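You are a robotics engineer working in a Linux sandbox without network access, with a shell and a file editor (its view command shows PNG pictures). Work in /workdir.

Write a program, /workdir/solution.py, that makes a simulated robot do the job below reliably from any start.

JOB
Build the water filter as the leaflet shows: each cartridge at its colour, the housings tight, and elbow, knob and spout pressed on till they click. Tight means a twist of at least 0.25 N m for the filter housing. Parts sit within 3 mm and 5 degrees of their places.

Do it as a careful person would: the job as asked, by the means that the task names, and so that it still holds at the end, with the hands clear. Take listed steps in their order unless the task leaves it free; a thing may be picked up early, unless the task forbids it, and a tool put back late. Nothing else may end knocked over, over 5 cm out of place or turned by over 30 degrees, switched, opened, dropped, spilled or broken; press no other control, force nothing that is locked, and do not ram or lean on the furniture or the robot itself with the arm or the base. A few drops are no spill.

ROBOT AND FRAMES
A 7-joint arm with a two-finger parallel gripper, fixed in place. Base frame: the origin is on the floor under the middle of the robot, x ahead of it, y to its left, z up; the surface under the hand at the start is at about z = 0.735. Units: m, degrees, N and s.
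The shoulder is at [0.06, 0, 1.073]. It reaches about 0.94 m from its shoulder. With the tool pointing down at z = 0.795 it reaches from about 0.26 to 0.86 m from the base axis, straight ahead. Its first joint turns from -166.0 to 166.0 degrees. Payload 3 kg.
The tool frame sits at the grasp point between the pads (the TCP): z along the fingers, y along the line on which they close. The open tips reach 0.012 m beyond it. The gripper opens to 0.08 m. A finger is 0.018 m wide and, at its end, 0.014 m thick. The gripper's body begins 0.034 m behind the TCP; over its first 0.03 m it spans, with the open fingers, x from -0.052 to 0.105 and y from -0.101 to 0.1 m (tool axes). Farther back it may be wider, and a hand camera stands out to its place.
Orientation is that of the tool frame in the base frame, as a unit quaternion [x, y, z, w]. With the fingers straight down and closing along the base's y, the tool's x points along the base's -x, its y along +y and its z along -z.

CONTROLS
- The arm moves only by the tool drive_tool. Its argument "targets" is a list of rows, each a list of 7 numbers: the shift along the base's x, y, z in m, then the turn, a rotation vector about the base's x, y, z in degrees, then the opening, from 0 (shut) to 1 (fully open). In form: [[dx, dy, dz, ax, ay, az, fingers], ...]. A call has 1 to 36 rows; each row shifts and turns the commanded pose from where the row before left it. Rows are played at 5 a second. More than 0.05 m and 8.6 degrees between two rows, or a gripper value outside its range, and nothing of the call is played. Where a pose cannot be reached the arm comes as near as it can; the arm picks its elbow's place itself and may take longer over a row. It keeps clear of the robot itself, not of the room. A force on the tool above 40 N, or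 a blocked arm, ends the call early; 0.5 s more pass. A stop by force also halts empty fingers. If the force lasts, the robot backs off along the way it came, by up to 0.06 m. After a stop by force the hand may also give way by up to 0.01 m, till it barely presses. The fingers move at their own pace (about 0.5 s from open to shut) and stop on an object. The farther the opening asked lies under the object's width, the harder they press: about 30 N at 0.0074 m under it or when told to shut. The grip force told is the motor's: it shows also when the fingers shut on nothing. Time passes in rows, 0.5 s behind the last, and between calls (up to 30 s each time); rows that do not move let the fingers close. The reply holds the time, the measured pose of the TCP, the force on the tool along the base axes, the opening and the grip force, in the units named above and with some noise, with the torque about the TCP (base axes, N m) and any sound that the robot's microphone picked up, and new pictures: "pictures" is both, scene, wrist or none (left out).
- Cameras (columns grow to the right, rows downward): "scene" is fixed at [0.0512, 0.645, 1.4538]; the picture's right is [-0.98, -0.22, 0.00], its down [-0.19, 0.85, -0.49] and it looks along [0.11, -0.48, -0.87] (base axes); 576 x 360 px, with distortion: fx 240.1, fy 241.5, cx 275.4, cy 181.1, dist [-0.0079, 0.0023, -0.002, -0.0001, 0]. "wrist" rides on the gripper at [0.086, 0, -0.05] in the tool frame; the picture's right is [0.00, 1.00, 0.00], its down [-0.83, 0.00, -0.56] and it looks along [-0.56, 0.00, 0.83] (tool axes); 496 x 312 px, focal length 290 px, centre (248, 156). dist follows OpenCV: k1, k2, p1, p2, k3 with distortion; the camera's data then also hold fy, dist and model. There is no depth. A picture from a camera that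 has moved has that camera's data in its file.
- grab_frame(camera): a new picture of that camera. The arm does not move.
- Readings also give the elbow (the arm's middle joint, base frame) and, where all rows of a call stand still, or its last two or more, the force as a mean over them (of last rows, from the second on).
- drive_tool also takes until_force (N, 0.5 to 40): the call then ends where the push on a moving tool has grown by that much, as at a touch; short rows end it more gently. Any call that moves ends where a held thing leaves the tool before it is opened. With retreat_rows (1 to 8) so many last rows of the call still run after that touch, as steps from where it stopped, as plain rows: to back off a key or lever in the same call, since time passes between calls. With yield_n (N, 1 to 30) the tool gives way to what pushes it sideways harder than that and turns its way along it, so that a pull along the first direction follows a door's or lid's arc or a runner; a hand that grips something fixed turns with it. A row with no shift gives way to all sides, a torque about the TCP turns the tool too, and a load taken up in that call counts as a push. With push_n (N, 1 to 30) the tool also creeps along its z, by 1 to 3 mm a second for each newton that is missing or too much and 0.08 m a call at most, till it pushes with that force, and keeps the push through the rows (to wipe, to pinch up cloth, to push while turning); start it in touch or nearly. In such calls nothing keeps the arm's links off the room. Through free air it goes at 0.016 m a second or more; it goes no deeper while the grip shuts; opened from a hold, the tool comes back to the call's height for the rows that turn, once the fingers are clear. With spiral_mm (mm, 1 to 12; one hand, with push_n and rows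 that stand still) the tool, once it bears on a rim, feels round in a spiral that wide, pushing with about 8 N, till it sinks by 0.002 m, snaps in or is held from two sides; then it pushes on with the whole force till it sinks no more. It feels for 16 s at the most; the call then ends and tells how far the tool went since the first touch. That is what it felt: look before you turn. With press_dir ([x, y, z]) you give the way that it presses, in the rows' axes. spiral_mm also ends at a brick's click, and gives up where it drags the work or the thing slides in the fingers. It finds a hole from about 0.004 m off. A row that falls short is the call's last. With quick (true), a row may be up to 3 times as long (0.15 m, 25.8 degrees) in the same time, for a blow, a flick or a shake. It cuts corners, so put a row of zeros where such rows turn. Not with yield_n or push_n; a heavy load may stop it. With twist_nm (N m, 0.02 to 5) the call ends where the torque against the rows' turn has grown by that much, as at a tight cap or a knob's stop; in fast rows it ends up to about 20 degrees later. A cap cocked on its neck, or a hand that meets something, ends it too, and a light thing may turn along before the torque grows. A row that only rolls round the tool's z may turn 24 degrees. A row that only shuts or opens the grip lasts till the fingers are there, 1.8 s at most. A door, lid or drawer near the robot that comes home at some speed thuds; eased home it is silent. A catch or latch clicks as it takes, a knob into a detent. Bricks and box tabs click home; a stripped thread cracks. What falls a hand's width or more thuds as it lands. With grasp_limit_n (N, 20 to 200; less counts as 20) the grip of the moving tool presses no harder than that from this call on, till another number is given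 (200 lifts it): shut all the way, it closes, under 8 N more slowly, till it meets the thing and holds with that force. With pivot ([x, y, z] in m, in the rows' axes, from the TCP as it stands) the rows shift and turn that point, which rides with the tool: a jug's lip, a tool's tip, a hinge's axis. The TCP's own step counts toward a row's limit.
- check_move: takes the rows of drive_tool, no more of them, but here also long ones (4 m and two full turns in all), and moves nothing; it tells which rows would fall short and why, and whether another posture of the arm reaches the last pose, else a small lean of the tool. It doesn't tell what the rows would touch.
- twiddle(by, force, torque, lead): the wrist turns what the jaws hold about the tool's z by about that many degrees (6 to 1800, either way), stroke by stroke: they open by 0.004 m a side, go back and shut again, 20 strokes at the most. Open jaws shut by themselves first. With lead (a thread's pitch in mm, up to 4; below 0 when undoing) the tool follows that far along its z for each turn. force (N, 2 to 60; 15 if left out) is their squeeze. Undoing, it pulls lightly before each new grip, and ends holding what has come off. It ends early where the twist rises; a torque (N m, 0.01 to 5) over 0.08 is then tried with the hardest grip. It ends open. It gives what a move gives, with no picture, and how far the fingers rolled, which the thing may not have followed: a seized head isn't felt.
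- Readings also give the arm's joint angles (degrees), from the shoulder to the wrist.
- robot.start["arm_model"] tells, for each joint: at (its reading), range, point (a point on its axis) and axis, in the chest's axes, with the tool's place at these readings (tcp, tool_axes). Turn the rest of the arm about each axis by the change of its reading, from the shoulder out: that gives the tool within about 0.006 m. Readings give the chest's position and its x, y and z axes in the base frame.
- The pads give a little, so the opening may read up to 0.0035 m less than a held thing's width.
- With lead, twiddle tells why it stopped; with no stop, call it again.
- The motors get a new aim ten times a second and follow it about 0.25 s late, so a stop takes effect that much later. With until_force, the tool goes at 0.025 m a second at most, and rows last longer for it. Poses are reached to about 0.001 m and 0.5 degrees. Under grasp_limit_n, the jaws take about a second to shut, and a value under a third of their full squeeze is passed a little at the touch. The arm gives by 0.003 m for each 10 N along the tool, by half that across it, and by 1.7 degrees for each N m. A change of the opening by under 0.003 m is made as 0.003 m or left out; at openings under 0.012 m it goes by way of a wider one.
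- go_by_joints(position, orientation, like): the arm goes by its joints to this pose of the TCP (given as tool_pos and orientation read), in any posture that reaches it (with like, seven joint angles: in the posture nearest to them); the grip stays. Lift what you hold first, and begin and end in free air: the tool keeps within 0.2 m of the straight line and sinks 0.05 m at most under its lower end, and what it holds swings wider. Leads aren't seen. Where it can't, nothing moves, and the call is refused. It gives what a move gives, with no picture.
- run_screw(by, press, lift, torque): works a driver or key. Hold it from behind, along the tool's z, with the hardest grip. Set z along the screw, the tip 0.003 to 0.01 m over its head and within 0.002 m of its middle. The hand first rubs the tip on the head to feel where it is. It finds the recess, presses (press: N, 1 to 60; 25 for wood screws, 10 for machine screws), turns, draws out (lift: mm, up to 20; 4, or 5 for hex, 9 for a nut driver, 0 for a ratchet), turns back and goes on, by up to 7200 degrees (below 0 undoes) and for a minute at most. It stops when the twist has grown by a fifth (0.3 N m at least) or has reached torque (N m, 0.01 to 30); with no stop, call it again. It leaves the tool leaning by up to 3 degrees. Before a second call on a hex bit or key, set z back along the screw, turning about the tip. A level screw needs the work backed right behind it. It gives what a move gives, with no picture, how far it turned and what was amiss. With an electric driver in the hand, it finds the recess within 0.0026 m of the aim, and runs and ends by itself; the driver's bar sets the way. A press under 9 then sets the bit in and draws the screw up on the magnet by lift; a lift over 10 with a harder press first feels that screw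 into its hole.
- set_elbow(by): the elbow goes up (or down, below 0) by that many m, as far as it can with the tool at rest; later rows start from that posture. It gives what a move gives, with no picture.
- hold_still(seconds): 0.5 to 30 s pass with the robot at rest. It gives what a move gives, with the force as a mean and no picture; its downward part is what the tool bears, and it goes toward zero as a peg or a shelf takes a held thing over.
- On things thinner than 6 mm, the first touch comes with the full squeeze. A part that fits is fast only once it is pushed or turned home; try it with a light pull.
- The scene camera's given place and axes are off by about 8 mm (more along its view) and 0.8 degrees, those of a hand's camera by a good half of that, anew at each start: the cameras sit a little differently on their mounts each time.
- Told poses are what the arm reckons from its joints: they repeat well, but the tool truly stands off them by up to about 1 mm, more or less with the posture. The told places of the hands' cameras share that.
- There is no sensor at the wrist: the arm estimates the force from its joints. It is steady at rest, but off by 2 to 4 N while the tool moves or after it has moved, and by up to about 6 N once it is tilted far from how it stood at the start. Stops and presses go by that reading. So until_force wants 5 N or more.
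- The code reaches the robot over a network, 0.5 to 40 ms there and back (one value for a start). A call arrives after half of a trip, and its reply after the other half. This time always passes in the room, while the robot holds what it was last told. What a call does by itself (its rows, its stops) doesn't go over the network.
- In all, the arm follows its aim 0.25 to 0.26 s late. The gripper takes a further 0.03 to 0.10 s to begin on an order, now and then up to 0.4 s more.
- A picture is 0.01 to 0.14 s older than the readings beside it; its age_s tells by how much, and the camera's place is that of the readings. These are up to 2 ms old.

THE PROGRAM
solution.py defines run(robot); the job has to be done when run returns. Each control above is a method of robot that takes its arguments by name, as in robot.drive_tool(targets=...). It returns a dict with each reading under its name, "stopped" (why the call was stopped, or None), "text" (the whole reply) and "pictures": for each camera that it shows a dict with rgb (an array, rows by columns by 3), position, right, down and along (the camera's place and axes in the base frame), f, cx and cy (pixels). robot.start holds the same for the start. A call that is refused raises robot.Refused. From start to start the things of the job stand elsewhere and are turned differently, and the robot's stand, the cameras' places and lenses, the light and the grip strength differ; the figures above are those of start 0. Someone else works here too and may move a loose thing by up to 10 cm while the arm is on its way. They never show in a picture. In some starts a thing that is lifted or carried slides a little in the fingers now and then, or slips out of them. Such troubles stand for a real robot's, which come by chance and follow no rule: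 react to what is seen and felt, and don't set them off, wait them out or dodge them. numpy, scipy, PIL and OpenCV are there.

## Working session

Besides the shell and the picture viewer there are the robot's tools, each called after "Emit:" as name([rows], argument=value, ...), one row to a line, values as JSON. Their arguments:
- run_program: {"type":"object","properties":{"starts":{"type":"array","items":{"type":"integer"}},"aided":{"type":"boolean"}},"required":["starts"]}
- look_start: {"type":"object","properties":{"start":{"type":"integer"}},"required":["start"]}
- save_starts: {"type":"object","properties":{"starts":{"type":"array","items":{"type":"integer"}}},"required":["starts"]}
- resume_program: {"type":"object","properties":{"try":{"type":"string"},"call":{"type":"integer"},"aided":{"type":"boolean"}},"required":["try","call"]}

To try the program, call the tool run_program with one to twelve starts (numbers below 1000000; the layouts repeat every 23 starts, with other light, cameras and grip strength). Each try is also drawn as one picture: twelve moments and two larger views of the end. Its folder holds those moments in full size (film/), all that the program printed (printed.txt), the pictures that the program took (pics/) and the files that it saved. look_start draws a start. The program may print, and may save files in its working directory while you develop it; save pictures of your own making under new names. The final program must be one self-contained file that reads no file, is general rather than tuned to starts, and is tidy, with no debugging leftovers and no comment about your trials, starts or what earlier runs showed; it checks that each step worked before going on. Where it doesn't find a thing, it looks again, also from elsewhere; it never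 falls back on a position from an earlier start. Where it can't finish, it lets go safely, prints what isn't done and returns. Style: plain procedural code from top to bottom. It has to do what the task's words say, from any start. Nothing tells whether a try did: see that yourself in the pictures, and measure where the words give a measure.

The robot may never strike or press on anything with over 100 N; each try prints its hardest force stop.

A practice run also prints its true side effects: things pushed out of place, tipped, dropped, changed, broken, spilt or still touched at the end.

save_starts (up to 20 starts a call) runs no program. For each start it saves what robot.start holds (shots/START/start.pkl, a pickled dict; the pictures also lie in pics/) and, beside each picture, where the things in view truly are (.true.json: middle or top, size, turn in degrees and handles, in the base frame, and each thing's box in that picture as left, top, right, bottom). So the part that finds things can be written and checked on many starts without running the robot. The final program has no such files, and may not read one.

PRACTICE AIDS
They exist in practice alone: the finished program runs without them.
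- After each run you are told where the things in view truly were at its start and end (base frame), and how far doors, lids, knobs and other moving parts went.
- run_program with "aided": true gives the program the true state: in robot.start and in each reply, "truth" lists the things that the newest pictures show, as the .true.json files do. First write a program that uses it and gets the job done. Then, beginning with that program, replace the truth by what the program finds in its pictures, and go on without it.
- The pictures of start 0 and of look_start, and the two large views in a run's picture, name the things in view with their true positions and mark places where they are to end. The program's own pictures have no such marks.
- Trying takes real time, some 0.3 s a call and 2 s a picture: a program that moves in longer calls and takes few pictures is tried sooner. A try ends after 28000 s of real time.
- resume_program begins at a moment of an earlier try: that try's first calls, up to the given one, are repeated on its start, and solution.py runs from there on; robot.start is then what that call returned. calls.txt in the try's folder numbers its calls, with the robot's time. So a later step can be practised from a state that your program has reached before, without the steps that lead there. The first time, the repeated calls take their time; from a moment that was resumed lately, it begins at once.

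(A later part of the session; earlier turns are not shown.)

```bash
cd /workdir && cat src/30_arm.py src/40_motion.py src/50_pictures.py
```

```text
# ---------------------------------------------------------------------------- the arm

SHOULDER = np.array([60.0, 0.0, 1073.0])
UPPER_ARM, FOREARM, WRIST_OFFSET, TOOL_LENGTH = 326.6, 392.8, 88.0, 207.0
CAMERA_PITCH = 55.75
CAMERA_MOUNT = shift(86, 0, -50) @ turn(y=CAMERA_PITCH - 90) @ turn(z=90)


def posture(tools):
    """Wrist, elbow, spare reach and the three wrist angles of the arm with its elbow up."""
    along = tools[..., :3, 2]
    flange = tools[..., :3, 3] - TOOL_LENGTH * along
    wrist = flange
    for _ in range(5):
        line = wrist - SHOULDER
        length = np.linalg.norm(line, axis=-1, keepdims=True)
        line = line / length
        above = unit(UP - line[..., 2:] * line)
        dip = np.arccos(np.clip((length ** 2 + FOREARM ** 2 - UPPER_ARM ** 2) / (2 * length * FOREARM), -1, 1))
        elbow = wrist - FOREARM * (np.cos(dip) * line - np.sin(dip) * above)
        dip = np.maximum(dip, 0.1) + np.radians(12.1)
        forward = np.cos(dip) * line - np.sin(dip) * above
        side = unit(forward - np.sum(forward * along, -1, keepdims=True) * along)
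        wrist = flange - WRIST_OFFSET * side
    under = -np.sin(dip) * line - np.cos(dip) * above
    roll = np.degrees(np.arctan2(np.sum(tools[..., :3, 1] * side, -1), -np.sum(tools[..., :3, 0] * side, -1)))
    return {'wrist': wrist, 'elbow': elbow,
            'spare': UPPER_ARM + FOREARM - np.linalg.norm(wrist - SHOULDER, axis=-1),
            'swing': angle_between(along - np.sum(along * forward, -1, keepdims=True) * forward, under),
            'bend': angle_between(forward, along),
            'roll': wrap(roll + 45) - 45}


def strain(tools):
    """Zero for an easy posture, rising to one at the limits of the arm and above one beyond them."""
    arm = posture(tools)
    limits = [(45 - arm['spare']) / 40, (arm['spare'] - 370) / 60, (arm['swing'] - 60) / 45,
              (45 - arm['bend']) / 27, (arm['bend'] - 125) / 25, (np.abs(arm['roll'] + 45) - 100) / 57]
    return np.maximum(np.max(limits, 0), 0)


def polar(tool):
    """A tool pose as bearing, radius, height, yaw and the two parts of its tilt."""
    offset = tool[:3, 3] - SHOULDER
    bearing = heading(offset)
    local = turn(z=-bearing) @ tool @ DOWN
    tilt = unit(np.cross(UP, local[:3, 2])) * angle_between(UP, local[:3, 2])
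    yaw = heading((turn(*-tilt) @ local)[:3, 0])
    roll = posture(tool)['roll']
    return np.array([bearing, np.hypot(*offset[:2]), tool[2, 3], wrap(yaw + roll) - roll, tilt[0], tilt[1]])


def from_polar(values):
    bearing, radius, height, yaw, tilt_x, tilt_y = np.asarray(values).T
    return shift(SHOULDER[0]) @ turn(z=bearing) @ shift(radius, 0, height) @ turn(tilt_x, tilt_y) @ turn(z=yaw) @ DOWN


def box_points(xs, ys, zs):
    """Points on the faces of a box, given the values to sample along each axis."""
    points = np.stack(grid(xs, ys, zs), 1)
    return points[((points == points.min(0)) | (points == points.max(0))).any(1)]


def finger_points(opening):
    outline = [(0, 12), (7, 12), (14, 12), (0, 3), (15, 3), (0, -8), (17, -8), (21, -20), (27, -33)]
    return np.array([(x, side * (opening / 2 + y), z) for x in (-9, 0, 9) for side in (-1, 1) for y, z in outline])


def body_points():
    across = np.linspace(-100, 100, 17)
    palm = [(x, y, z) for x, z in ((0, -34), (11, -34), (-11, -34), (22, -35), (-22, -35), (32, -46), (-32, -46))
            for y in across]
    shell = box_points((-32, 0, 32), across[::2], (-64, -85, -105))
    plug = box_points((-52, -42), (-30, -15, 0, 15, 30), (-45, -62, -80, -100))
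    camera = [(x, y, z) for x, z in ((45, -56), (58, -60), (72, -62), (86, -57), (99, -50), (104, -58), (110, -66),
                                     (100, -80), (88, -95)) for y in (-22, -11, 0, 11, 22)]
    angle, depth = grid(np.radians(np.arange(0, 360, 30)), (-125, -150, -180, -215, -250))
    flange = np.stack([58 * np.cos(angle), 58 * np.sin(angle), depth], 1)
    return np.vstack([palm, shell, plug, camera, flange])


BODY_POINTS = body_points()


def gaps(points, solids):
    """Distance from each point to the nearest solid, negative inside one."""
    flat = points.reshape(-1, 3).astype(np.float32)
    nearest = np.full(len(flat), 1000.0, np.float32)
    for solid in solids:
        pose, half = solid['pose'], solid['half']
        local = np.abs((flat - pose[:3, 3].astype(np.float32)) @ pose[:3, :3].astype(np.float32))
        if len(half) == 2:
            out = [np.hypot(local[:, 0], local[:, 1]) - half[0], local[:, 2] - half[1]]
        else:
            out = [local[:, k] - half[k] for k in range(3)]
        distance = np.sqrt(sum(np.maximum(v, 0) ** 2 for v in out)) + np.minimum(np.maximum.reduce(out), 0)
        np.minimum(nearest, distance, out=nearest, casting='unsafe')
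    return nearest.reshape(points.shape[:-1])


def clearance(tools, solids, points):
    """For each tool pose, the least gap that the given points of the hand and the arm leave to the solids."""
    arm = posture(tools)
    links = arm['wrist'][:, None] + np.linspace(0, 1, 6)[:, None] * (arm['elbow'] - arm['wrist'])[:, None]
    middle = tools[:, :3, 3].mean(0)
    spread = np.linalg.norm(tools[:, :3, 3] - middle, axis=1).max() + 320
    near = [solid for solid in solids if gaps(middle, [solid]) < spread]
    return np.minimum(gaps(carry(tools, points), near).min(1), gaps(links, solids).min(1) - 75)


# ---------------------------------------------------------------------------- moving


def tool_pose(job):
    pose = shift(*(1000 * np.array(job['reply']['tool_pos'])))
    pose[:3, :3] = Rotation.from_quat(job['reply']['orientation']).as_matrix()
    return pose


def separation(poses, pose):
    """How far poses lie from another, with a degree counting as two millimetres."""
    turns = Rotation.from_matrix(poses[..., :3, :3] @ pose[:3, :3].T).magnitude()
    return np.hypot(np.linalg.norm(poses[..., :3, 3] - pose[:3, 3], axis=-1), 2 * np.degrees(turns))


def follow_aim(job, steps):
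    """Keeps count of the commanded pose, from which the next rows will start."""
    aims, stopped, tool = job['aim'][None], job['reply']['stopped'], tool_pose(job)
    for move, rotation in steps:
        shares = np.linspace(0.05, 1, 20)[:, None]
        row = turn(*(shares * rotation).T) @ aims[-1]
        row[:, :3, 3] = aims[-1, :3, 3] + shares * move
        aims = np.vstack([aims, row])
    job['aim'] = aims[np.argmin(separation(aims, tool)) if stopped else -1]
    if separation(job['aim'], tool) > 5 or 'measured' in (stopped or ''):
        job['aim'] = tool


def drive(job, steps, **options):
    """Plays steps of (shift, turn) with the present opening; tells why the arm stopped early, if it did."""
    for batch in [steps[first:first + 36] for first in range(0, len(steps), 36)]:
        rows = [[*map(float, move / 1000), *map(float, rotation), job['opening'] / 80] for move, rotation in batch]
        job['reply'] = job['robot'].drive_tool(targets=rows, **options)
        job['sounds'] += str(job['reply'].get('heard') or '')
        follow_aim(job, batch)
        if job['held']:
            job['held']['pose'] = tool_pose(job) @ job['grip']
        if job['reply']['stopped']:
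            break
    return job['reply']['stopped']


def pause(job, rows=1, **options):
    return drive(job, [(np.zeros(3), np.zeros(3))] * rows, **options)


def set_opening(job, opening):
    """Moves the fingers and tells how far apart they have come to rest."""
    job['opening'] = float(np.clip(opening, 0, 80))
    pause(job)
    return 1000 * job['reply']['gripper_width']


def trust_readings(job, share):
    """In free air, draws the count of the commanded pose a share of the way to the measured one."""
    move, rotation = step_between(job['aim'], tool_pose(job))
    place = job['aim'][:3, 3] + share * move
    job['aim'] = turn(*share * rotation) @ job['aim']
    job['aim'][:3, 3] = place


def move_straight(job, goal, pace=30.0, **options):
    move, rotation = step_between(job['aim'], goal)
    count = int(max(np.ceil(np.linalg.norm(move) / pace), np.ceil(np.linalg.norm(rotation) / 7), 1))
    stopped = drive(job, [(move / count, rotation / count)] * count, **options)
    trust_readings(job, 0 if stopped else 0.4)
    return stopped


def rise(job, height, **options):
    return move_straight(job, shift(z=height) @ job['aim'], 12, **options)


def route(start, goal, height):
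    """Tool poses that rise to a height, swing over and come down, drawn in where the arm is too short."""
    corners = np.array([polar(start), polar(start), polar(goal), polar(goal)])
    corners[1:3, 2] = np.maximum(corners[1:3, 2], height)
    lengths = np.abs(np.diff(corners, axis=0) / [np.degrees(1 / corners[:, 1].max()), 1, 1, 0.3, 0.25, 0.25]).max(1)
    marks = np.r_[0, np.cumsum(lengths + 1e-6)]
    samples = np.linspace(0, marks[-1], int(marks[-1] / 5) + 2)
    values = np.stack([np.interp(samples, marks, column) for column in corners.T], 1)
    for _ in range(4):
        values[1:-1, 1] -= np.maximum(4 - posture(from_polar(values[1:-1]))['spare'], 0) if len(values) > 2 else 0
    return from_polar(values)


def steps_along(path, pace):
    """Cuts a path into rows that start and end gently."""
    moves = np.linalg.norm(np.diff(path[:, :3, 3], axis=0), axis=1)
    turns = Rotation.from_matrix(path[1:, :3, :3] @ path[:-1, :3, :3].transpose(0, 2, 1)).magnitude()
    marks = np.r_[0, np.cumsum(np.maximum(moves / pace, np.degrees(turns) / 6) + 1e-9)]
    sizes = np.r_[0.5, np.ones(int(marks[-1])), 0.5]
    picks = np.searchsorted(marks, np.cumsum(sizes)[:-1] / sizes.sum() * marks[-1])
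    poses = path[np.r_[0, picks, len(path) - 1]]
    return [step_between(a, b) for a, b in zip(poses, poses[1:])]


def hand_points(job):
    """Points, in the tool's frame, on the hand and on what it holds."""
    points = [BODY_POINTS, finger_points(1000 * job['reply']['gripper_width'])]
    if job['held']:
        points += [carry(job['grip'], skin(piece, 0)) for piece in job['held']['shape']]
    return np.vstack(points)


def lost_hold(job):
    """Whether the part that was held has left the fingers."""
    if not job['held']:
        return False
    if job['held']['kind'] == 'seal':
        return job['reply']['gripper_force'] < 0.5
    return 1000 * job['reply']['gripper_width'] < job['width'] - 5


def travel(job, goal):
    """Takes the tool and what it holds to a pose in free air, over everything in between."""
    solids, points = obstacles(job), hand_points(job)
    for _ in range(3):
        options = []
        for height in (0, *range(810, 1200, 25)):
            path = route(job['aim'], goal, height)
            probed = path[np.r_[0:len(path):2, -1]]
            room, plan = clearance(probed, solids, points), carry(probed, points[::7])[..., :2]
            wanted = [room[end] - 2 + 0.3 * np.linalg.norm(plan - plan[end], axis=2).max(1) for end in (0, -1)]
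            options.append((np.min(room - np.minimum(np.minimum(*wanted), 22)), room, path))
            if options[-1][0] >= 0:
                break
        _, room, path = max(options, key=lambda option: option[0])
        if room.min() < min(room[0] - 2, room[-1] - 2, 3):
            return False
        stopped = drive(job, steps_along(path, 28 if job['held'] else 38))
        if lost_hold(job):
            return False
        arrived = separation(tool_pose(job), goal) < 3
        trust_readings(job, 0.75 if arrived else 1)
        if arrived and not stopped:
            return True
    return separation(tool_pose(job), goal) < 5

# ---------------------------------------------------------------------------- pictures


FINGER_EDGES = np.array([[(9, side * 49.1, z), (0, 0, 1)] for side in (-1, 1) for z in range(-4, 8)] +
                        [[(9, side * y, 9), (0, 1, 0)] for side in (-1, 1) for y in np.arange(41, 47, 0.5)],
                        float).transpose(1, 0, 2)


def read_picture(reply):
    """The wrist picture of a reply, the tool's pose, and a mask of the pixels that the fingers leave free."""
    picture = reply['pictures']['wrist']
    axes = np.eye(4)
    axes[:3, :3] = Rotation.from_matrix(np.array([picture[axis] for axis in ('right', 'down', 'along')]).T).as_matrix()
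    tool = axes @ inverse(CAMERA_MOUNT)
    tool[:3, 3] = 1000 * np.array(reply['tool_pos'])
    rgb = np.asarray(picture['rgb'], np.float32) / 255
    view = {'rgb': rgb, 'tool': tool, 'focal': picture['f'], 'centre': np.array([picture['cx'], picture['cy']]) - 0.5,
            'free': np.ones(rgb.shape[:2], np.float32)}
    for side in (-1, 1):
        corners = box_points((-12, 12), side * (500 * reply['gripper_width'] + np.array([-5, 24])), (-20, 14))
        paint(view['free'], project(view, CAMERA_MOUNT, corners), 0)
    return view


def paint(image, pixels, value):
    cv2.fillConvexPoly(image, cv2.convexHull(np.round(np.clip(pixels, -2e4, 2e4)).astype(np.int32)), value)


def camera_of(job, view):
    return view['tool'] @ job['mount']


def project(view, camera, points):
    local = (points - camera[:3, 3]) @ camera[:3, :3]
    return local[..., :2] / np.maximum(local[..., 2:], 1.0) * view['focal'] + view['centre']


def sample(image, pixels):
    """Values of an image between its pixels; zero outside it."""
    flat = pixels.reshape(-1, 2)
    rows = np.resize(flat, (len(flat) // 1000 + 1, 1000, 2)).astype(np.float32)
    values = cv2.remap(image, rows, None, cv2.INTER_LINEAR).reshape((-1,) + image.shape[2:])
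    return values[:len(flat)].reshape(pixels.shape[:-1] + image.shape[2:])


def slab_span(origin, directions, half):
    directions = np.where(np.abs(directions) < 1e-9, 1e-9, directions)
    a, b = (-half - origin) / directions, (half - origin) / directions
    return np.minimum(a, b), np.maximum(a, b)


def round_span(origin, directions, radius):
    a, b = np.sum(directions ** 2, 1) + 1e-12, directions @ origin
    square = b * b - a * (origin @ origin - radius ** 2)
    root = np.sqrt(np.maximum(square, 0))
    return np.where(square > 0, (-b - root) / a, np.inf), np.where(square > 0, (-b + root) / a, -np.inf)


def hidden(eye, points, solids, swell):
    """Which points lie behind one of the solids, each taken larger by swell."""
    behind = np.zeros(len(points), bool)
    for solid in solids:
        origin = (eye - solid['pose'][:3, 3]) @ solid['pose'][:3, :3]
        directions = (points - eye) @ solid['pose'][:3, :3]
        half = np.array(solid['half']) + swell - solid.get('rounding', 0) / 3
        if len(half) == 3:
            enter, leave = slab_span(origin, directions, half)
            enter, leave = enter.max(1), leave.min(1)
        else:
            enter, leave = slab_span(origin[2], directions[:, 2], half[1])
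            first, last = round_span(origin[:2], directions[:, :2], half[0])
            enter, leave = np.maximum(enter, first), np.minimum(leave, last)
            if solid['bore']:
                first, last = round_span(origin[:2], directions[:, :2], solid['bore'] - swell)
                enter = np.where((first <= enter) & (last > enter), last, enter)
        behind |= (enter < leave) & (enter < 1) & (leave > 0)
    return behind


def outline(solid, eye):
    """Points on the edges that a solid shows to an eye, and the way in which each edge runs."""
    eye = carry(inverse(solid['pose']), eye)
    points, runs = [np.zeros((0, 3))], [np.zeros((0, 3))]
    if len(solid['half']) == 3:
        rounding, axes = solid['rounding'], np.eye(3)
        half = np.array(solid['half']) - rounding
        for k, a, b in zip(*grid(range(3), (-1, 1), (-1, 1))):
            faces = np.array([a * axes[k - 1], b * axes[k - 2]])
            corner = faces.sum(0) * half
            if half[k] > 8 and np.prod(faces @ (eye - corner) - rounding) < 0:
                out = unit(np.cross(axes[k], eye - corner))
                along = np.linspace(-0.92, 0.92, int(half[k] / 5) + 2)[:, None] * half[k] * axes[k]
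                points.append(corner + rounding * out * np.sign(out @ faces.sum(0)) + along)
                runs.append(np.tile(axes[k], (len(along), 1)))
    else:
        radius, half = solid['half']
        if 'sides' in solid['edges'] and np.hypot(*eye[:2]) > 1.5 * radius:
            heights = np.linspace(-0.8, 0.8, int(half / 2) + 2) * half
            for sign in (-1, 1):
                angle = np.arctan2(eye[1], eye[0]) + sign * np.arccos(radius / np.hypot(*eye[:2]))
                points.append([radius * np.cos(angle), radius * np.sin(angle), 0] + heights[:, None] * UP)
                runs.append(np.tile(UP, (len(heights), 1)))
        for name, height in (('foot', -half), ('top', half)):
            for rim in (radius, solid['bore'])[:1 + ('bore' in solid['edges'])] * (name in solid['edges']):
                angle = np.linspace(0, 2 * np.pi, int(rim) + 14, endpoint=False)
                points.append(np.c_[rim * np.cos(angle), rim * np.sin(angle), np.full(len(angle), height)])
                runs.append(np.c_[-np.sin(angle), np.cos(angle), 0 * angle])
    return carry(solid['pose'], np.vstack(points)), np.vstack(runs) @ solid['pose'][:3, :3].T


def visible_outline(thing, others, view, camera):
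    own = solids_of([thing])
    points, runs = map(np.vstack, zip(*[outline(solid, camera[:3, 3]) for solid in own]))
    pixels = project(view, camera, points)
    inside = (np.abs(pixels - view['centre']) < view['centre'] - 4).all(1) & (sample(view['free'], pixels) > 0.99)
    points, runs = points[inside], runs[inside]
    if len(points):
        covers = [solid for solid in others if gaps(points[0] + np.linspace(0, 1, 8)[:, None] * (camera[:3, 3] - points[0]),
                                                    [solid]).min() < np.ptp(points, axis=0).sum() + 40]
        clear = ~hidden(camera[:3, 3], points, own, -0.3) & ~hidden(camera[:3, 3], points, covers, 1.0)
        points, runs = points[clear], runs[clear]
    return points, runs


def find_edges(view, camera, points, runs, window):
    """Offset in pixels from each model edge to the picture's edge near it, its weight, and its gradient in space."""
    pixels = project(view, camera, points)
    normals = unit(project(view, camera, points + 0.1 * runs) - pixels)[:, ::-1] * [1, -1]
    offsets = np.arange(-window - 1, window + 1.01, 0.25)
    profile = sample(view['rgb'], pixels[:, None] + offsets[:, None] * normals[:, None])
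    slope = np.linalg.norm(profile[:, 6:] - profile[:, :-6], axis=2)
    offsets = offsets[3:-3]
    peaks = (slope[:, 1:-1] >= slope[:, :-2]) & (slope[:, 1:-1] >= slope[:, 2:])
    best = np.argmax(peaks * slope[:, 1:-1] * np.exp(-0.5 * (offsets[1:-1] / window) ** 2), 1) + 1
    rows = np.arange(len(points))
    strength = slope[rows, best] * peaks[rows, best - 1]
    crest = np.maximum(slope - 0.7 * slope[rows, best, None], 0) * (np.abs(offsets - offsets[best, None]) < 1.1) + 1e-9
    local = (points - camera[:3, 3]) @ camera[:3, :3]
    gradient = np.c_[normals, -np.sum(normals * local[:, :2], 1) / local[:, 2]] * view['focal'] / local[:, 2:]
    return crest @ offsets / crest.sum(1), np.clip((strength - 0.025) / 0.08, 0, 1), gradient @ camera[:3, :3].T


def leverage(frame, points, gradient):
    """How far edges move in the picture for a shift along, and a turn about, each axis of a frame."""
    turning = np.radians(np.cross(points - frame[:3, 3], gradient))
    return np.c_[gradient @ frame[:3, :3], turning @ frame[:3, :3]]


def nudge(values):
    return shift(*values[:3]) @ turn(*values[3:])


def fit(job, views, things, leeway, windows=(5, 3, 2, 1.5, 1.5), frames=None, fingers=None):
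    """Moves things till their outlines lie on the pictures' edges.

    leeway tells how far each is expected to shift along and turn about the axes of its frame.
    Given a picture of the open fingers, it also moves the camera on its mount.
    Returns for each thing the share of its visible outline that has found an edge.
    """
    frames = frames or [shift(*solids_of([thing])[0]['pose'][:3, 3]) for thing in things]
    starts, mount = [thing['pose'] for thing in things], job['mount']
    mount_leeway = [1e-4] * 6 if fingers is None else [5, 5, 5, 0.6, 0.6, 0.6]
    stiffness = 1 / np.r_[np.tile(leeway, len(things)), mount_leeway] ** 2
    values = np.zeros(len(stiffness))
    for window in windows:
        blocks, owners = [], []
        for index, thing in enumerate(things):
            others = solids_of([other for other in things_but(job, thing, job['held']) if other['kind'] != 'board'])
            for view in views:
                camera = camera_of(job, view)
                points, runs = visible_outline(thing, others, view, camera)
                if len(points) > 5:
                    offset, weight, gradient = find_edges(view, camera, points, runs, window)
                    rows = np.zeros((len(points), len(values)))
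                    rows[:, 6 * index:6 * index + 6] = leverage(frames[index] @ shift(*values[6 * index:][:3]), points, gradient)
                    rows[:, -6:] = -leverage(camera, points, gradient)
                    blocks.append(np.c_[rows, offset, weight])
                    owners += [index] * len(points)
        if not blocks:
            return [0.0] * len(things)
        if fingers is not None and window <= 5:
            offset, weight, gradient = find_edges(fingers, job['mount'], *FINGER_EDGES, window)
            blocks.append(np.c_[np.zeros((len(offset), len(values) - 6)), -leverage(job['mount'], FINGER_EDGES[0], gradient),
                                offset, 4 * weight])
            owners += [-1] * len(offset)
        table = np.vstack(blocks)
        rows, offset, weight = table[:, :-2], table[:, -2], table[:, -1]
        step = np.zeros(len(values))
        for _ in range(8):
            trust = weight / (1 + ((offset - rows @ step) / (window / 3)) ** 2)
            step = np.linalg.solve(rows.T * trust @ rows + np.diag(stiffness), rows.T @ (trust * offset) - stiffness * values)
        values += step
        job['mount'] = mount @ nudge(values[-6:])
        for index, thing in enumerate(things):
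            thing['pose'] = frames[index] @ nudge(values[6 * index:][:6]) @ inverse(frames[index]) @ starts[index]
    found = (np.abs(offset - rows @ step) < 0.9) & (weight > 0.2)
    return [found[np.array(owners) == index].sum() / max(owners.count(index), 20) for index in range(len(things))]
```

```bash
cd /workdir && cat src/60_finding.py src/65_looking.py
```

```text
# ---------------------------------------------------------------------------- finding things


def ramp(values, zero, one):
    return np.clip((values - zero) / (one - zero), 0, 1).astype(np.float32)


def measure_light(job, views):
    """Takes the colour of white and the warmth of the wood from the pictures."""
    pixels = np.vstack([view['rgb'][::3, ::3][view['free'][::3, ::3] > 0] for view in views])
    darkest = pixels.min(1)
    white = np.median(pixels[darkest >= np.percentile(darkest, 95)], 0)
    job['balance'] = (white.mean() / white).astype(np.float32)
    pixels = pixels * job['balance'] + 0.03
    warmth = np.log(pixels[:, 0] / pixels[:, 2])
    job['warmth'] = np.median(warmth[warmth > 0.3])


def colour_maps(job, view):
    """For each colour, how well each pixel of a picture matches it."""
    if 'colours' not in view:
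        red, green, blue = cv2.split(cv2.GaussianBlur(view['rgb'], (0, 0), 0.7) * job['balance'] + np.float32(0.03))
        warmth, light = np.log(red / blue) / job['warmth'], (red + green + blue) / 3
        yellow = (green - blue) / np.maximum(red - blue, 0.02)
        neutral = ramp(warmth, 0.5, 0.25) * ramp(warmth, -0.9, -0.55)
        wood = ramp(warmth, 0.15, 0.35)
        busy = np.hypot(*[cv2.Sobel(np.log(light), cv2.CV_32F, k, 1 - k) / 8 for k in (0, 1)])
        view['colours'] = {
            'white': neutral * ramp(light, 0.35, 0.55), 'grey': neutral * ramp(light, 0.18, 0.3),
            'black': ramp(warmth, 0.7, 0.4) * ramp(warmth, -1.2, -0.8) * ramp(light, 0.38, 0.26),
            'clear': ramp(warmth, 0.5, 0.25), 'blue': ramp(warmth, -0.45, -0.9),
            'orange': ramp(warmth, 1.3, 1.6) * ramp(red - blue, 0.2, 0.35),
            'pine': wood * ramp(yellow, 0.45, 0.53), 'walnut': wood * ramp(yellow, 0.53, 0.45),
            'chrome': ramp(cv2.GaussianBlur(busy, (0, 0), 1.2), 0.025, 0.09)}
    return view['colours']


def silhouette(job, view, solid, swell):
    """Mask of the pixels that a solid, taken larger by swell, covers in a picture."""
    camera, mask = camera_of(job, view), np.zeros_like(view['free'])
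    half = np.array(solid['half']) + swell
    if len(half) == 3:
        corners = box_points(*[np.linspace(-h, h, 5) for h in half])
    else:
        angle, height = grid(np.radians(np.arange(0, 360, 30)), (-half[1], half[1]))
        corners = np.c_[half[0] * np.cos(angle), half[0] * np.sin(angle), height]
    corners = carry(solid['pose'], corners)
    ahead = (corners - camera[:3, 3]) @ camera[:3, 2] > 5
    if ahead.any():
        paint(mask, project(view, camera, corners[ahead]), 1)
    return mask


def unexplained(job, view, known):
    """Mask of the pixels that neither the fingers nor the known things account for."""
    mask = view['free'].copy()
    for solid in solids_of([thing for thing in known if thing['kind'] != 'board']):
        plain = solid['colour'] in ('white', 'black', 'blue', 'orange', 'pine')
        mask *= 1 - silhouette(job, view, solid, 3) * (colour_maps(job, view)[solid['colour']] if plain else 1)
    return mask


def belief(job, views, masks, colour, points):
    """How far the pictures agree that there is this colour at the points."""
    total, seen = 0.1, 0.5
    for view, mask in zip(views, masks):
        pair = sample(cv2.merge([colour_maps(job, view)[colour] * mask, mask]), project(view, camera_of(job, view), points))
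        total, seen = total + pair[..., 0], seen + pair[..., 1]
    return total / seen


def skin(piece, swell):
    """Points on the walls of a piece that is taken larger or smaller by swell."""
    if len(piece['half']) == 3:
        x, y, z = piece['half']
        points = box_points(np.linspace(-1, 1, 9) * (x + swell), np.linspace(-1, 1, 7) * (y + swell), (-1, 0, 1))
        return carry(piece['pose'], points[points[:, 2] == 0] + UP * z / 2)
    radius, half = piece['half']
    if piece['bore'] > 0.7 * radius and half < 5:
        rings = [(radius + swell, 0), (piece['bore'] - swell, 0)] if swell > 0 else [((radius + piece['bore']) / 2, 0)]
    else:
        ends = max(half + min(swell, 0), 0)
        rings = [(max(radius + swell, 0), z) for z in np.linspace(-ends, ends, int(half / 12) + 2)]
        rings += [(radius / 2, side * (half + swell)) for side in (-1, 1) if swell > 0]
    angle = np.linspace(0, 2 * np.pi, 4 + 2 * int(radius / 6), endpoint=False)
    return carry(piece['pose'], np.vstack([np.c_[r * np.cos(angle), r * np.sin(angle), z + 0 * angle] for r, z in rings]))


def probes(kind, margin):
    """For each colour of a thing: points that should show it, and points around it that should not."""
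    shape, found = SHAPES[kind], []
    for colour in dict.fromkeys(piece['colour'] for piece in shape):
        pieces = [piece for piece in shape if piece['colour'] == colour]
        if colour != 'brass' and (colour != 'chrome' or kind == 'spout'):
            inner = np.vstack([skin(piece, -0.7 * margin) for piece in pieces])
            outer = np.vstack([skin(piece, margin) for piece in pieces])
            outer = outer[gaps(outer, shape if colour == 'clear' else pieces) > 0.8 * margin]
            found.append((colour, inner, outer, 1.0 if len(inner) > 25 or len(shape) == 1 else 0.4))
    return found


def likeness(job, views, masks, kind, poses, margin, quick=False):
    """How much each pose looks like a thing of this kind, from zero to one."""
    scores, weights = [], []
    for colour, inner, outer, weight in probes(kind, margin):
        if quick:
            inner, outer = inner[::len(inner) // 5 + 1], outer[::len(outer) // 5 + 1]
        scores.append(belief(job, views, masks, colour, carry(poses, inner)).mean(1) -
                      0.7 * belief(job, views, masks, colour, carry(poses, outer)).mean(1))
        weights.append(weight)
    return np.average(scores, 0, weights)


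def ground_height(job, places):
    """Height of what a thing at each of the places would rest on."""
    height = np.full(len(places), TABLE)
    for thing in job['things']:
        if thing['kind'] in ('board', 'rest', 'base', 'stand'):
            slab = solids_of([thing])[0]
            local = (places[:, :2] - slab['pose'][:2, 3]) @ slab['pose'][:2, :2]
            over = (np.abs(local) < slab['half'][:2]).all(1)
            height[over] = np.maximum(height[over], slab['pose'][2, 3] + slab['half'][2])
    return height


def resting_ways(kind):
    """The ways in which a thing can rest, likeliest first, each as poses on level ground around the origin."""
    yaws = turn(z=np.arange(0, 360, 10))
    if kind not in LENGTHS:
        return [turn(z=np.arange(0, 360, 4))]
    if kind == 'seal':
        return [shift(z=[0])]
    if kind == 'spout':
        return [yaws @ shift(z=9) @ turn(y=90) @ turn(z=spin) @ shift(0, 0, -85) for spin in (0, 180)]
    radius, length = SHAPES[kind][0]['half'][0], LENGTHS[kind]
    lying = yaws @ shift(z=radius) @ turn(y=90) @ shift(z=-length / 2)
    if kind == 'elbow':
        return [yaws, *[lying @ turn(z=spin) for spin in (-92, 92, 0)], yaws @ shift(z=length) @ turn(x=180)]
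    return [yaws[:1], lying[:18] if kind in CARTRIDGES else lying]


def upright(thing):
    return abs(thing['pose'][2, 2]) > np.cos(np.radians(2))


def refit(job, views, thing, windows=(4, 3, 2, 1.5)):
    """Fits a thing's pose to the pictures and tells how well its outline matches."""
    level = upright(thing) and thing['kind'] != 'spout'
    height = 0.3 if thing['kind'] in LENGTHS else 0.01
    return fit(job, views, [thing], [4, 4, height, 0.01, 0.01, 5] if level else [4, 4, 4, 4, 4, 6], windows)[0]


def polish(thing, merit, spread, frame, count=150):
    """Tries ever smaller changes of a thing's pose, along the axes of a frame, and keeps those of most merit."""
    random = np.random.default_rng(0)
    for scale in (1, 0.7, 0.5, 0.3, 0.15):
        changes = np.vstack([np.zeros(6), scale * random.normal(size=(count, 6)) * spread])
        poses = frame @ shift(*changes[:, :3].T) @ turn(*changes[:, 3:].T) @ inverse(frame) @ thing['pose']
        thing['pose'] = poses[np.argmax(merit(poses))]


def edge_merit(job, view, thing):
    """A measure, for poses near a thing's own, of how much of its outline lies on edges of the picture."""
    camera = camera_of(job, view)
    points, runs = visible_outline(thing, [], view, camera)
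    normals = unit(project(view, camera, points + 0.1 * runs) - project(view, camera, points))[:, ::-1] * [1, -1]
    points = carry(inverse(thing['pose']), points)
    smooth = cv2.GaussianBlur(view['rgb'], (0, 0), 1.5)
    slopes = [cv2.Sobel(smooth, cv2.CV_32F, 1 - k, k) / 8 * view['free'][..., None] for k in (0, 1)]

    def merit(poses):
        pixels = project(view, camera, carry(poses, points))
        across = sum(sample(slopes[k], pixels) * normals[:, k, None] for k in (0, 1))
        return np.tanh(np.linalg.norm(across, axis=-1) / 0.05).sum(1) / max(len(points), 20)
    return merit


def search(job, views, kind, centre, radius):
    """The likeliest thing of a kind within a radius that isn't known yet, with a score up to one."""
    masks = [unexplained(job, view, things_but(job, job['held'])) for view in views]
    margin = {'board': 14, 'base': 10}.get(kind, 5)
    span = np.arange(-radius, radius, 0.8 * margin)
    places = np.stack(grid(centre[0] + span, centre[1] + span, [0]), 1)
    places = places[(np.hypot(*(places - centre)[:, :2].T) < radius) & (np.hypot(*(places - SHOULDER)[:, :2].T) < 1100)]
    places[:, 2] = BOARD if kind in ('board', 'base') else ground_height(job, places)
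    if kind == 'stand' and (places[:, 2] > TABLE).any():
        places = places[places[:, 2] > TABLE]
    if kind != 'board':
        core = skin(SHAPES[kind][0], -5) if kind == 'seal' else [(0, 0, CORE_HEIGHTS.get(kind, 16))]
        hint = belief(job, views, masks, SHAPES[kind][kind == 'housing']['colour'], places[:, None] + core).mean(1)
        places = places[np.argsort(-hint)[:np.clip(np.sum(hint > 0.5), 50, 1500)]]
    found = []
    for ways in resting_ways(kind):
        poses = (shift(*places.T)[:, None] @ ways).reshape(-1, 4, 4)
        poses = poses[np.argsort(-likeness(job, views, masks, kind, poses, margin, quick=True))[:800]]
        thing = new_thing(kind, poses[np.argmax(likeness(job, views, masks, kind, poses, margin))])
        spread = [margin / 2, margin / 2, 0, 0, 0, 3] if upright(thing) else [2, 2, 2, 3, 3, 4]
        polish(thing, partial(likeness, job, views, masks, kind, margin=margin), spread, shift(*solids_of([thing])[0]['pose'][:3, 3]))
        edges = refit(job, views, thing, (margin, 0.7 * margin, 3, 2, 1.5))
        thing['score'] = edges * likeness(job, views, masks, kind, thing['pose'][None], margin)[0]
        found.append(thing)
    return max(found, key=lambda thing: thing['score'] + 0.03 * (thing is found[0]))


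def search_spout(job, views, stand):
    """The spout as it sits on its stand."""
    masks = [unexplained(job, view, things_but(job, stand)) for view in views]
    yaw, lean = grid(np.arange(0, 360, 4), (0, 3, 6))
    poses = stand['pose'] @ shift(z=12.5) @ turn(z=yaw) @ turn(x=lean)
    thing = new_thing('spout', poses[np.argmax(likeness(job, views, masks, 'spout', poses, 6))])
    polish(thing, partial(likeness, job, views, masks, 'spout', margin=6), [0.3, 0.3, 0, 1.2, 1.2, 3], stand['pose'] @ shift(z=22))
    edges = fit(job, views, [thing], [0.5, 0.5, 0.2, 2, 2, 3], (4, 3, 2, 1.5))[0]
    thing['score'] = edges * likeness(job, views, masks, 'spout', thing['pose'][None], 6)[0]
    return thing


# ---------------------------------------------------------------------------- looking

GOOD_SCORE = 0.27
SURVEY_VIEWS = ((-330, -60, -45, 60, 400), (-330, -60, 45, 60, 400), (-100, -80, 90, 70, 380), (-60, -60, 0, 80, 350),
                (0, -40, -60, 55, 330), (100, -80, -75, 70, 380), (340, -80, -45, 60, 400), (340, -80, 45, 60, 400),
                (100, -60, 30, 45, 380))


def take_picture(job):
    pause(job, pictures='wrist')
    return read_picture(job['reply'])


def past_held(job, view):
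    """A picture with the held part blanked out."""
    masks = [1 - silhouette(job, view, solid, 4) for solid in solids_of([job['held']] if job['held'] else [])]
    return dict(view, free=np.prod([view['free']] + masks, 0))


def viewpoints(target, distance):
    """Tool poses within easy reach that aim the camera at a target, with the yaw, pitch and distance of each."""
    yaw, pitch, scale = grid(np.arange(-90, 181, 15), np.arange(35, 91, 5), (0.85, 1, 1.15, 1.3))
    tools = turn(z=heading(target - SHOULDER) + yaw) @ turn(y=pitch - CAMERA_PITCH) @ DOWN
    cameras = tools @ CAMERA_MOUNT
    tools[:, :3, 3] = target - distance * scale[:, None] * cameras[:, :3, 2] - cameras[:, :3, 3]
    easy = strain(tools) < 0.8
    return tools[easy], yaw[easy], pitch[easy], scale[easy]


def look_from_above(job, target, yaw, pitch, distance):
    """A list with one picture of a place, taken from well above everything; empty if the arm can't get there."""
    tools, yaws, pitches, scales = viewpoints(target, distance)
    costs = np.abs(yaws - yaw) / 30 + np.abs(pitches - pitch) / 15 + 3 * np.abs(scales - 1)
    for tool in [tools[k] for k in np.argsort(costs) if tools[k, 2, 3] > 970][:2]:
        if travel(job, tool):
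            return [past_held(job, take_picture(job))]
    return []


def observe(job, thing, distance, count, target=None):
    """Pictures of a thing, or of one place on it, from several sides on which nothing hides it."""
    target = middle_of(thing) if target is None else target
    tools, _, pitches, scales = viewpoints(target, distance)
    if len(tools):
        free = clearance(tools, obstacles(job), hand_points(job)) > 30
        tools, pitches, scales = tools[free], pitches[free], scales[free]
    eyes = (tools @ CAMERA_MOUNT)[:, :3, 3]
    marks = target + np.array([(0, 0, 0), (12, 0, 5), (-12, 0, 5), (0, 12, 5), (0, -12, 5)])
    rays = marks[:, None] + np.linspace(0.06, 0.8, 16)[:, None] * (eyes[:, None] - marks)[:, :, None]
    costs = 5 * (gaps(rays, obstacles(job, thing)).min(2) < 2).mean(1) + np.abs(pitches - 50) / 40 + 2 * scales + strain(tools)
    views = []
    for _ in range(count + 2):
        if len(views) < count and len(tools):
            here = tool_pose(job)
            best = np.argmin(costs + np.abs(posture(tools)['roll'] - posture(here)['roll']) / 200)
            costs += 3 * ramp(angle_between(eyes - target, eyes[best] - target), 60, 0)
            if travel(job, tools[best]):
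                views.append(past_held(job, take_picture(job)))
    return views


def first_of(job, kind):
    return next(thing for thing in job['things'] if thing['kind'] == kind)


def facing_away(pose):
    """A pose, turned round if need be so that its y leads away from the robot."""
    return pose @ turn(z=180) if carry(inverse(pose), SHOULDER)[1] > 0 else pose


def survey(job):
    """Finds the base, sets the camera's place on the hand right by it, and then finds everything else."""
    for bearings in ((-40, 10, 60), (35, -15, -65)):
        targets = [carry(shift(SHOULDER[0]) @ turn(z=bearing), (680, 0, TABLE)) for bearing in bearings]
        views = [view for target in targets for view in look_from_above(job, target, 0, 60, 580)]
        if not views:
            continue
        measure_light(job, views)
        base = search(job, views, 'base', np.array([500, 100, 0]), 700)
        for x, y, *view in SURVEY_VIEWS:
            views += look_from_above(job, carry(facing_away(base['pose']), (x, y, 0)), *view)
        measure_light(job, views)
        base = search(job, views, 'base', base['pose'][:3, 3], 130)
        fingers = dict(views[0], rgb=np.median([view['rgb'] for view in views], 0).astype(np.float32))
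        if fit(job, views, [base], [10, 10, 5, 0.02, 0.02, 3], (12, 9, 7, 5, 3, 2, 1.5), fingers=fingers)[0] > 0.5:
            break
        job['mount'] = CAMERA_MOUNT
    else:
        return False
    job.update(base=base, things=[base], survey=views)
    board = search(job, views, 'board', base['pose'][:3, 3], 130)
    board['pose'] = facing_away(board['pose'])
    job['things'] += [board, new_thing('leaflet', board['pose'])]
    for kind in ('stand', 'rest', *['seal'] * 3, *['housing'] * 3, 'carbon', 'mineral', 'sediment', 'knob', 'elbow'):
        job['things'].append(search(job, views, kind, base['pose'][:3, 3], 620))
    job['things'].append(search_spout(job, views, first_of(job, 'stand')))
    sharp = [thing for thing in job['things'] if thing['kind'] in ('seal', 'knob', *CARTRIDGES)
             and upright(thing) and thing['score'] > GOOD_SCORE]
    fit(job, views, [base] + sharp, [4, 4, 0.3, 0.01, 0.01, 3], (3, 2, 1.5), fingers=fingers)
    for thing in job['things']:
        if thing['kind'] in LENGTHS and thing['score'] < 0.2:
            locate(job, thing)
    return True


def rate(job, views, thing):
    """How well a thing, where it is thought to be, matches the pictures."""
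    masks = [unexplained(job, view, things_but(job, thing, job['held'])) for view in views]
    edges = fit(job, views, [thing], [0.01] * 6, (1.5,))[0]
    return edges * likeness(job, views, masks, thing['kind'], thing['pose'][None], 5)[0]


def find_again(job, views, thing, radius):
    """Updates a thing's pose and score from new pictures, if they show it within a radius of its last place."""
    others = dict(job, things=things_but(job, thing))
    kept = dict(thing)
    edges = refit(others, views, kept, (6, 4, 3, 2, 1.5))
    kept['score'] = rate(others, views, kept) + 0.15 * ramp(edges, 0.65, 0.8)
    options = [search(others, views, thing['kind'], middle_of(thing), radius), kept]
    if thing['kind'] == 'spout':
        options.append(search_spout(others, views, first_of(job, 'stand')))
    best = max(options, key=lambda option: option['score'])
    print('   find_again', thing['kind'], radius, [round(float(o['score']), 2) for o in options], 'moved', middle_of(best) - middle_of(thing))  # DEBUG
    if best['score'] < GOOD_SCORE * (0.6 if thing['kind'] == 'spout' else 1):
        return False
    thing.update(pose=best['pose'], score=best['score'])
    return True


def locate(job, thing):
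    """Looks closely at a thing; where it isn't found, looks around it and then over the whole table."""
    distance = {'housing': 270, 'spout': 300, 'base': 380, **dict.fromkeys(CARTRIDGES, 250)}.get(thing['kind'], 200)
    for wide in (0, 1, 2, None):
        before = middle_of(thing)
        if find_again(job, observe(job, thing, distance, 3), thing, 25 if wide == 0 else 40):
            if np.linalg.norm(middle_of(thing) - before) < 45:
                return True
        elif wide is not None:
            around = np.r_[before[:2], BOARD]
            if wide == 0:
                places = [(around, yaw, 65, 430) for yaw in (-60, 0, 60)]
            else:
                places = [(carry(facing_away(job['base']['pose']), (x, y - 70 * wide + 70, 0)), yaw * (3 - 2 * wide), pitch, far + 60)
                          for x, y, yaw, pitch, far in SURVEY_VIEWS]
            views = [view for place in places for view in look_from_above(job, *place)]
            if thing['kind'] == 'spout':
                find_again(job, views, first_of(job, 'stand'), 130)
            find_again(job, views, thing, (200, 700, 900)[wide])
    return False
```

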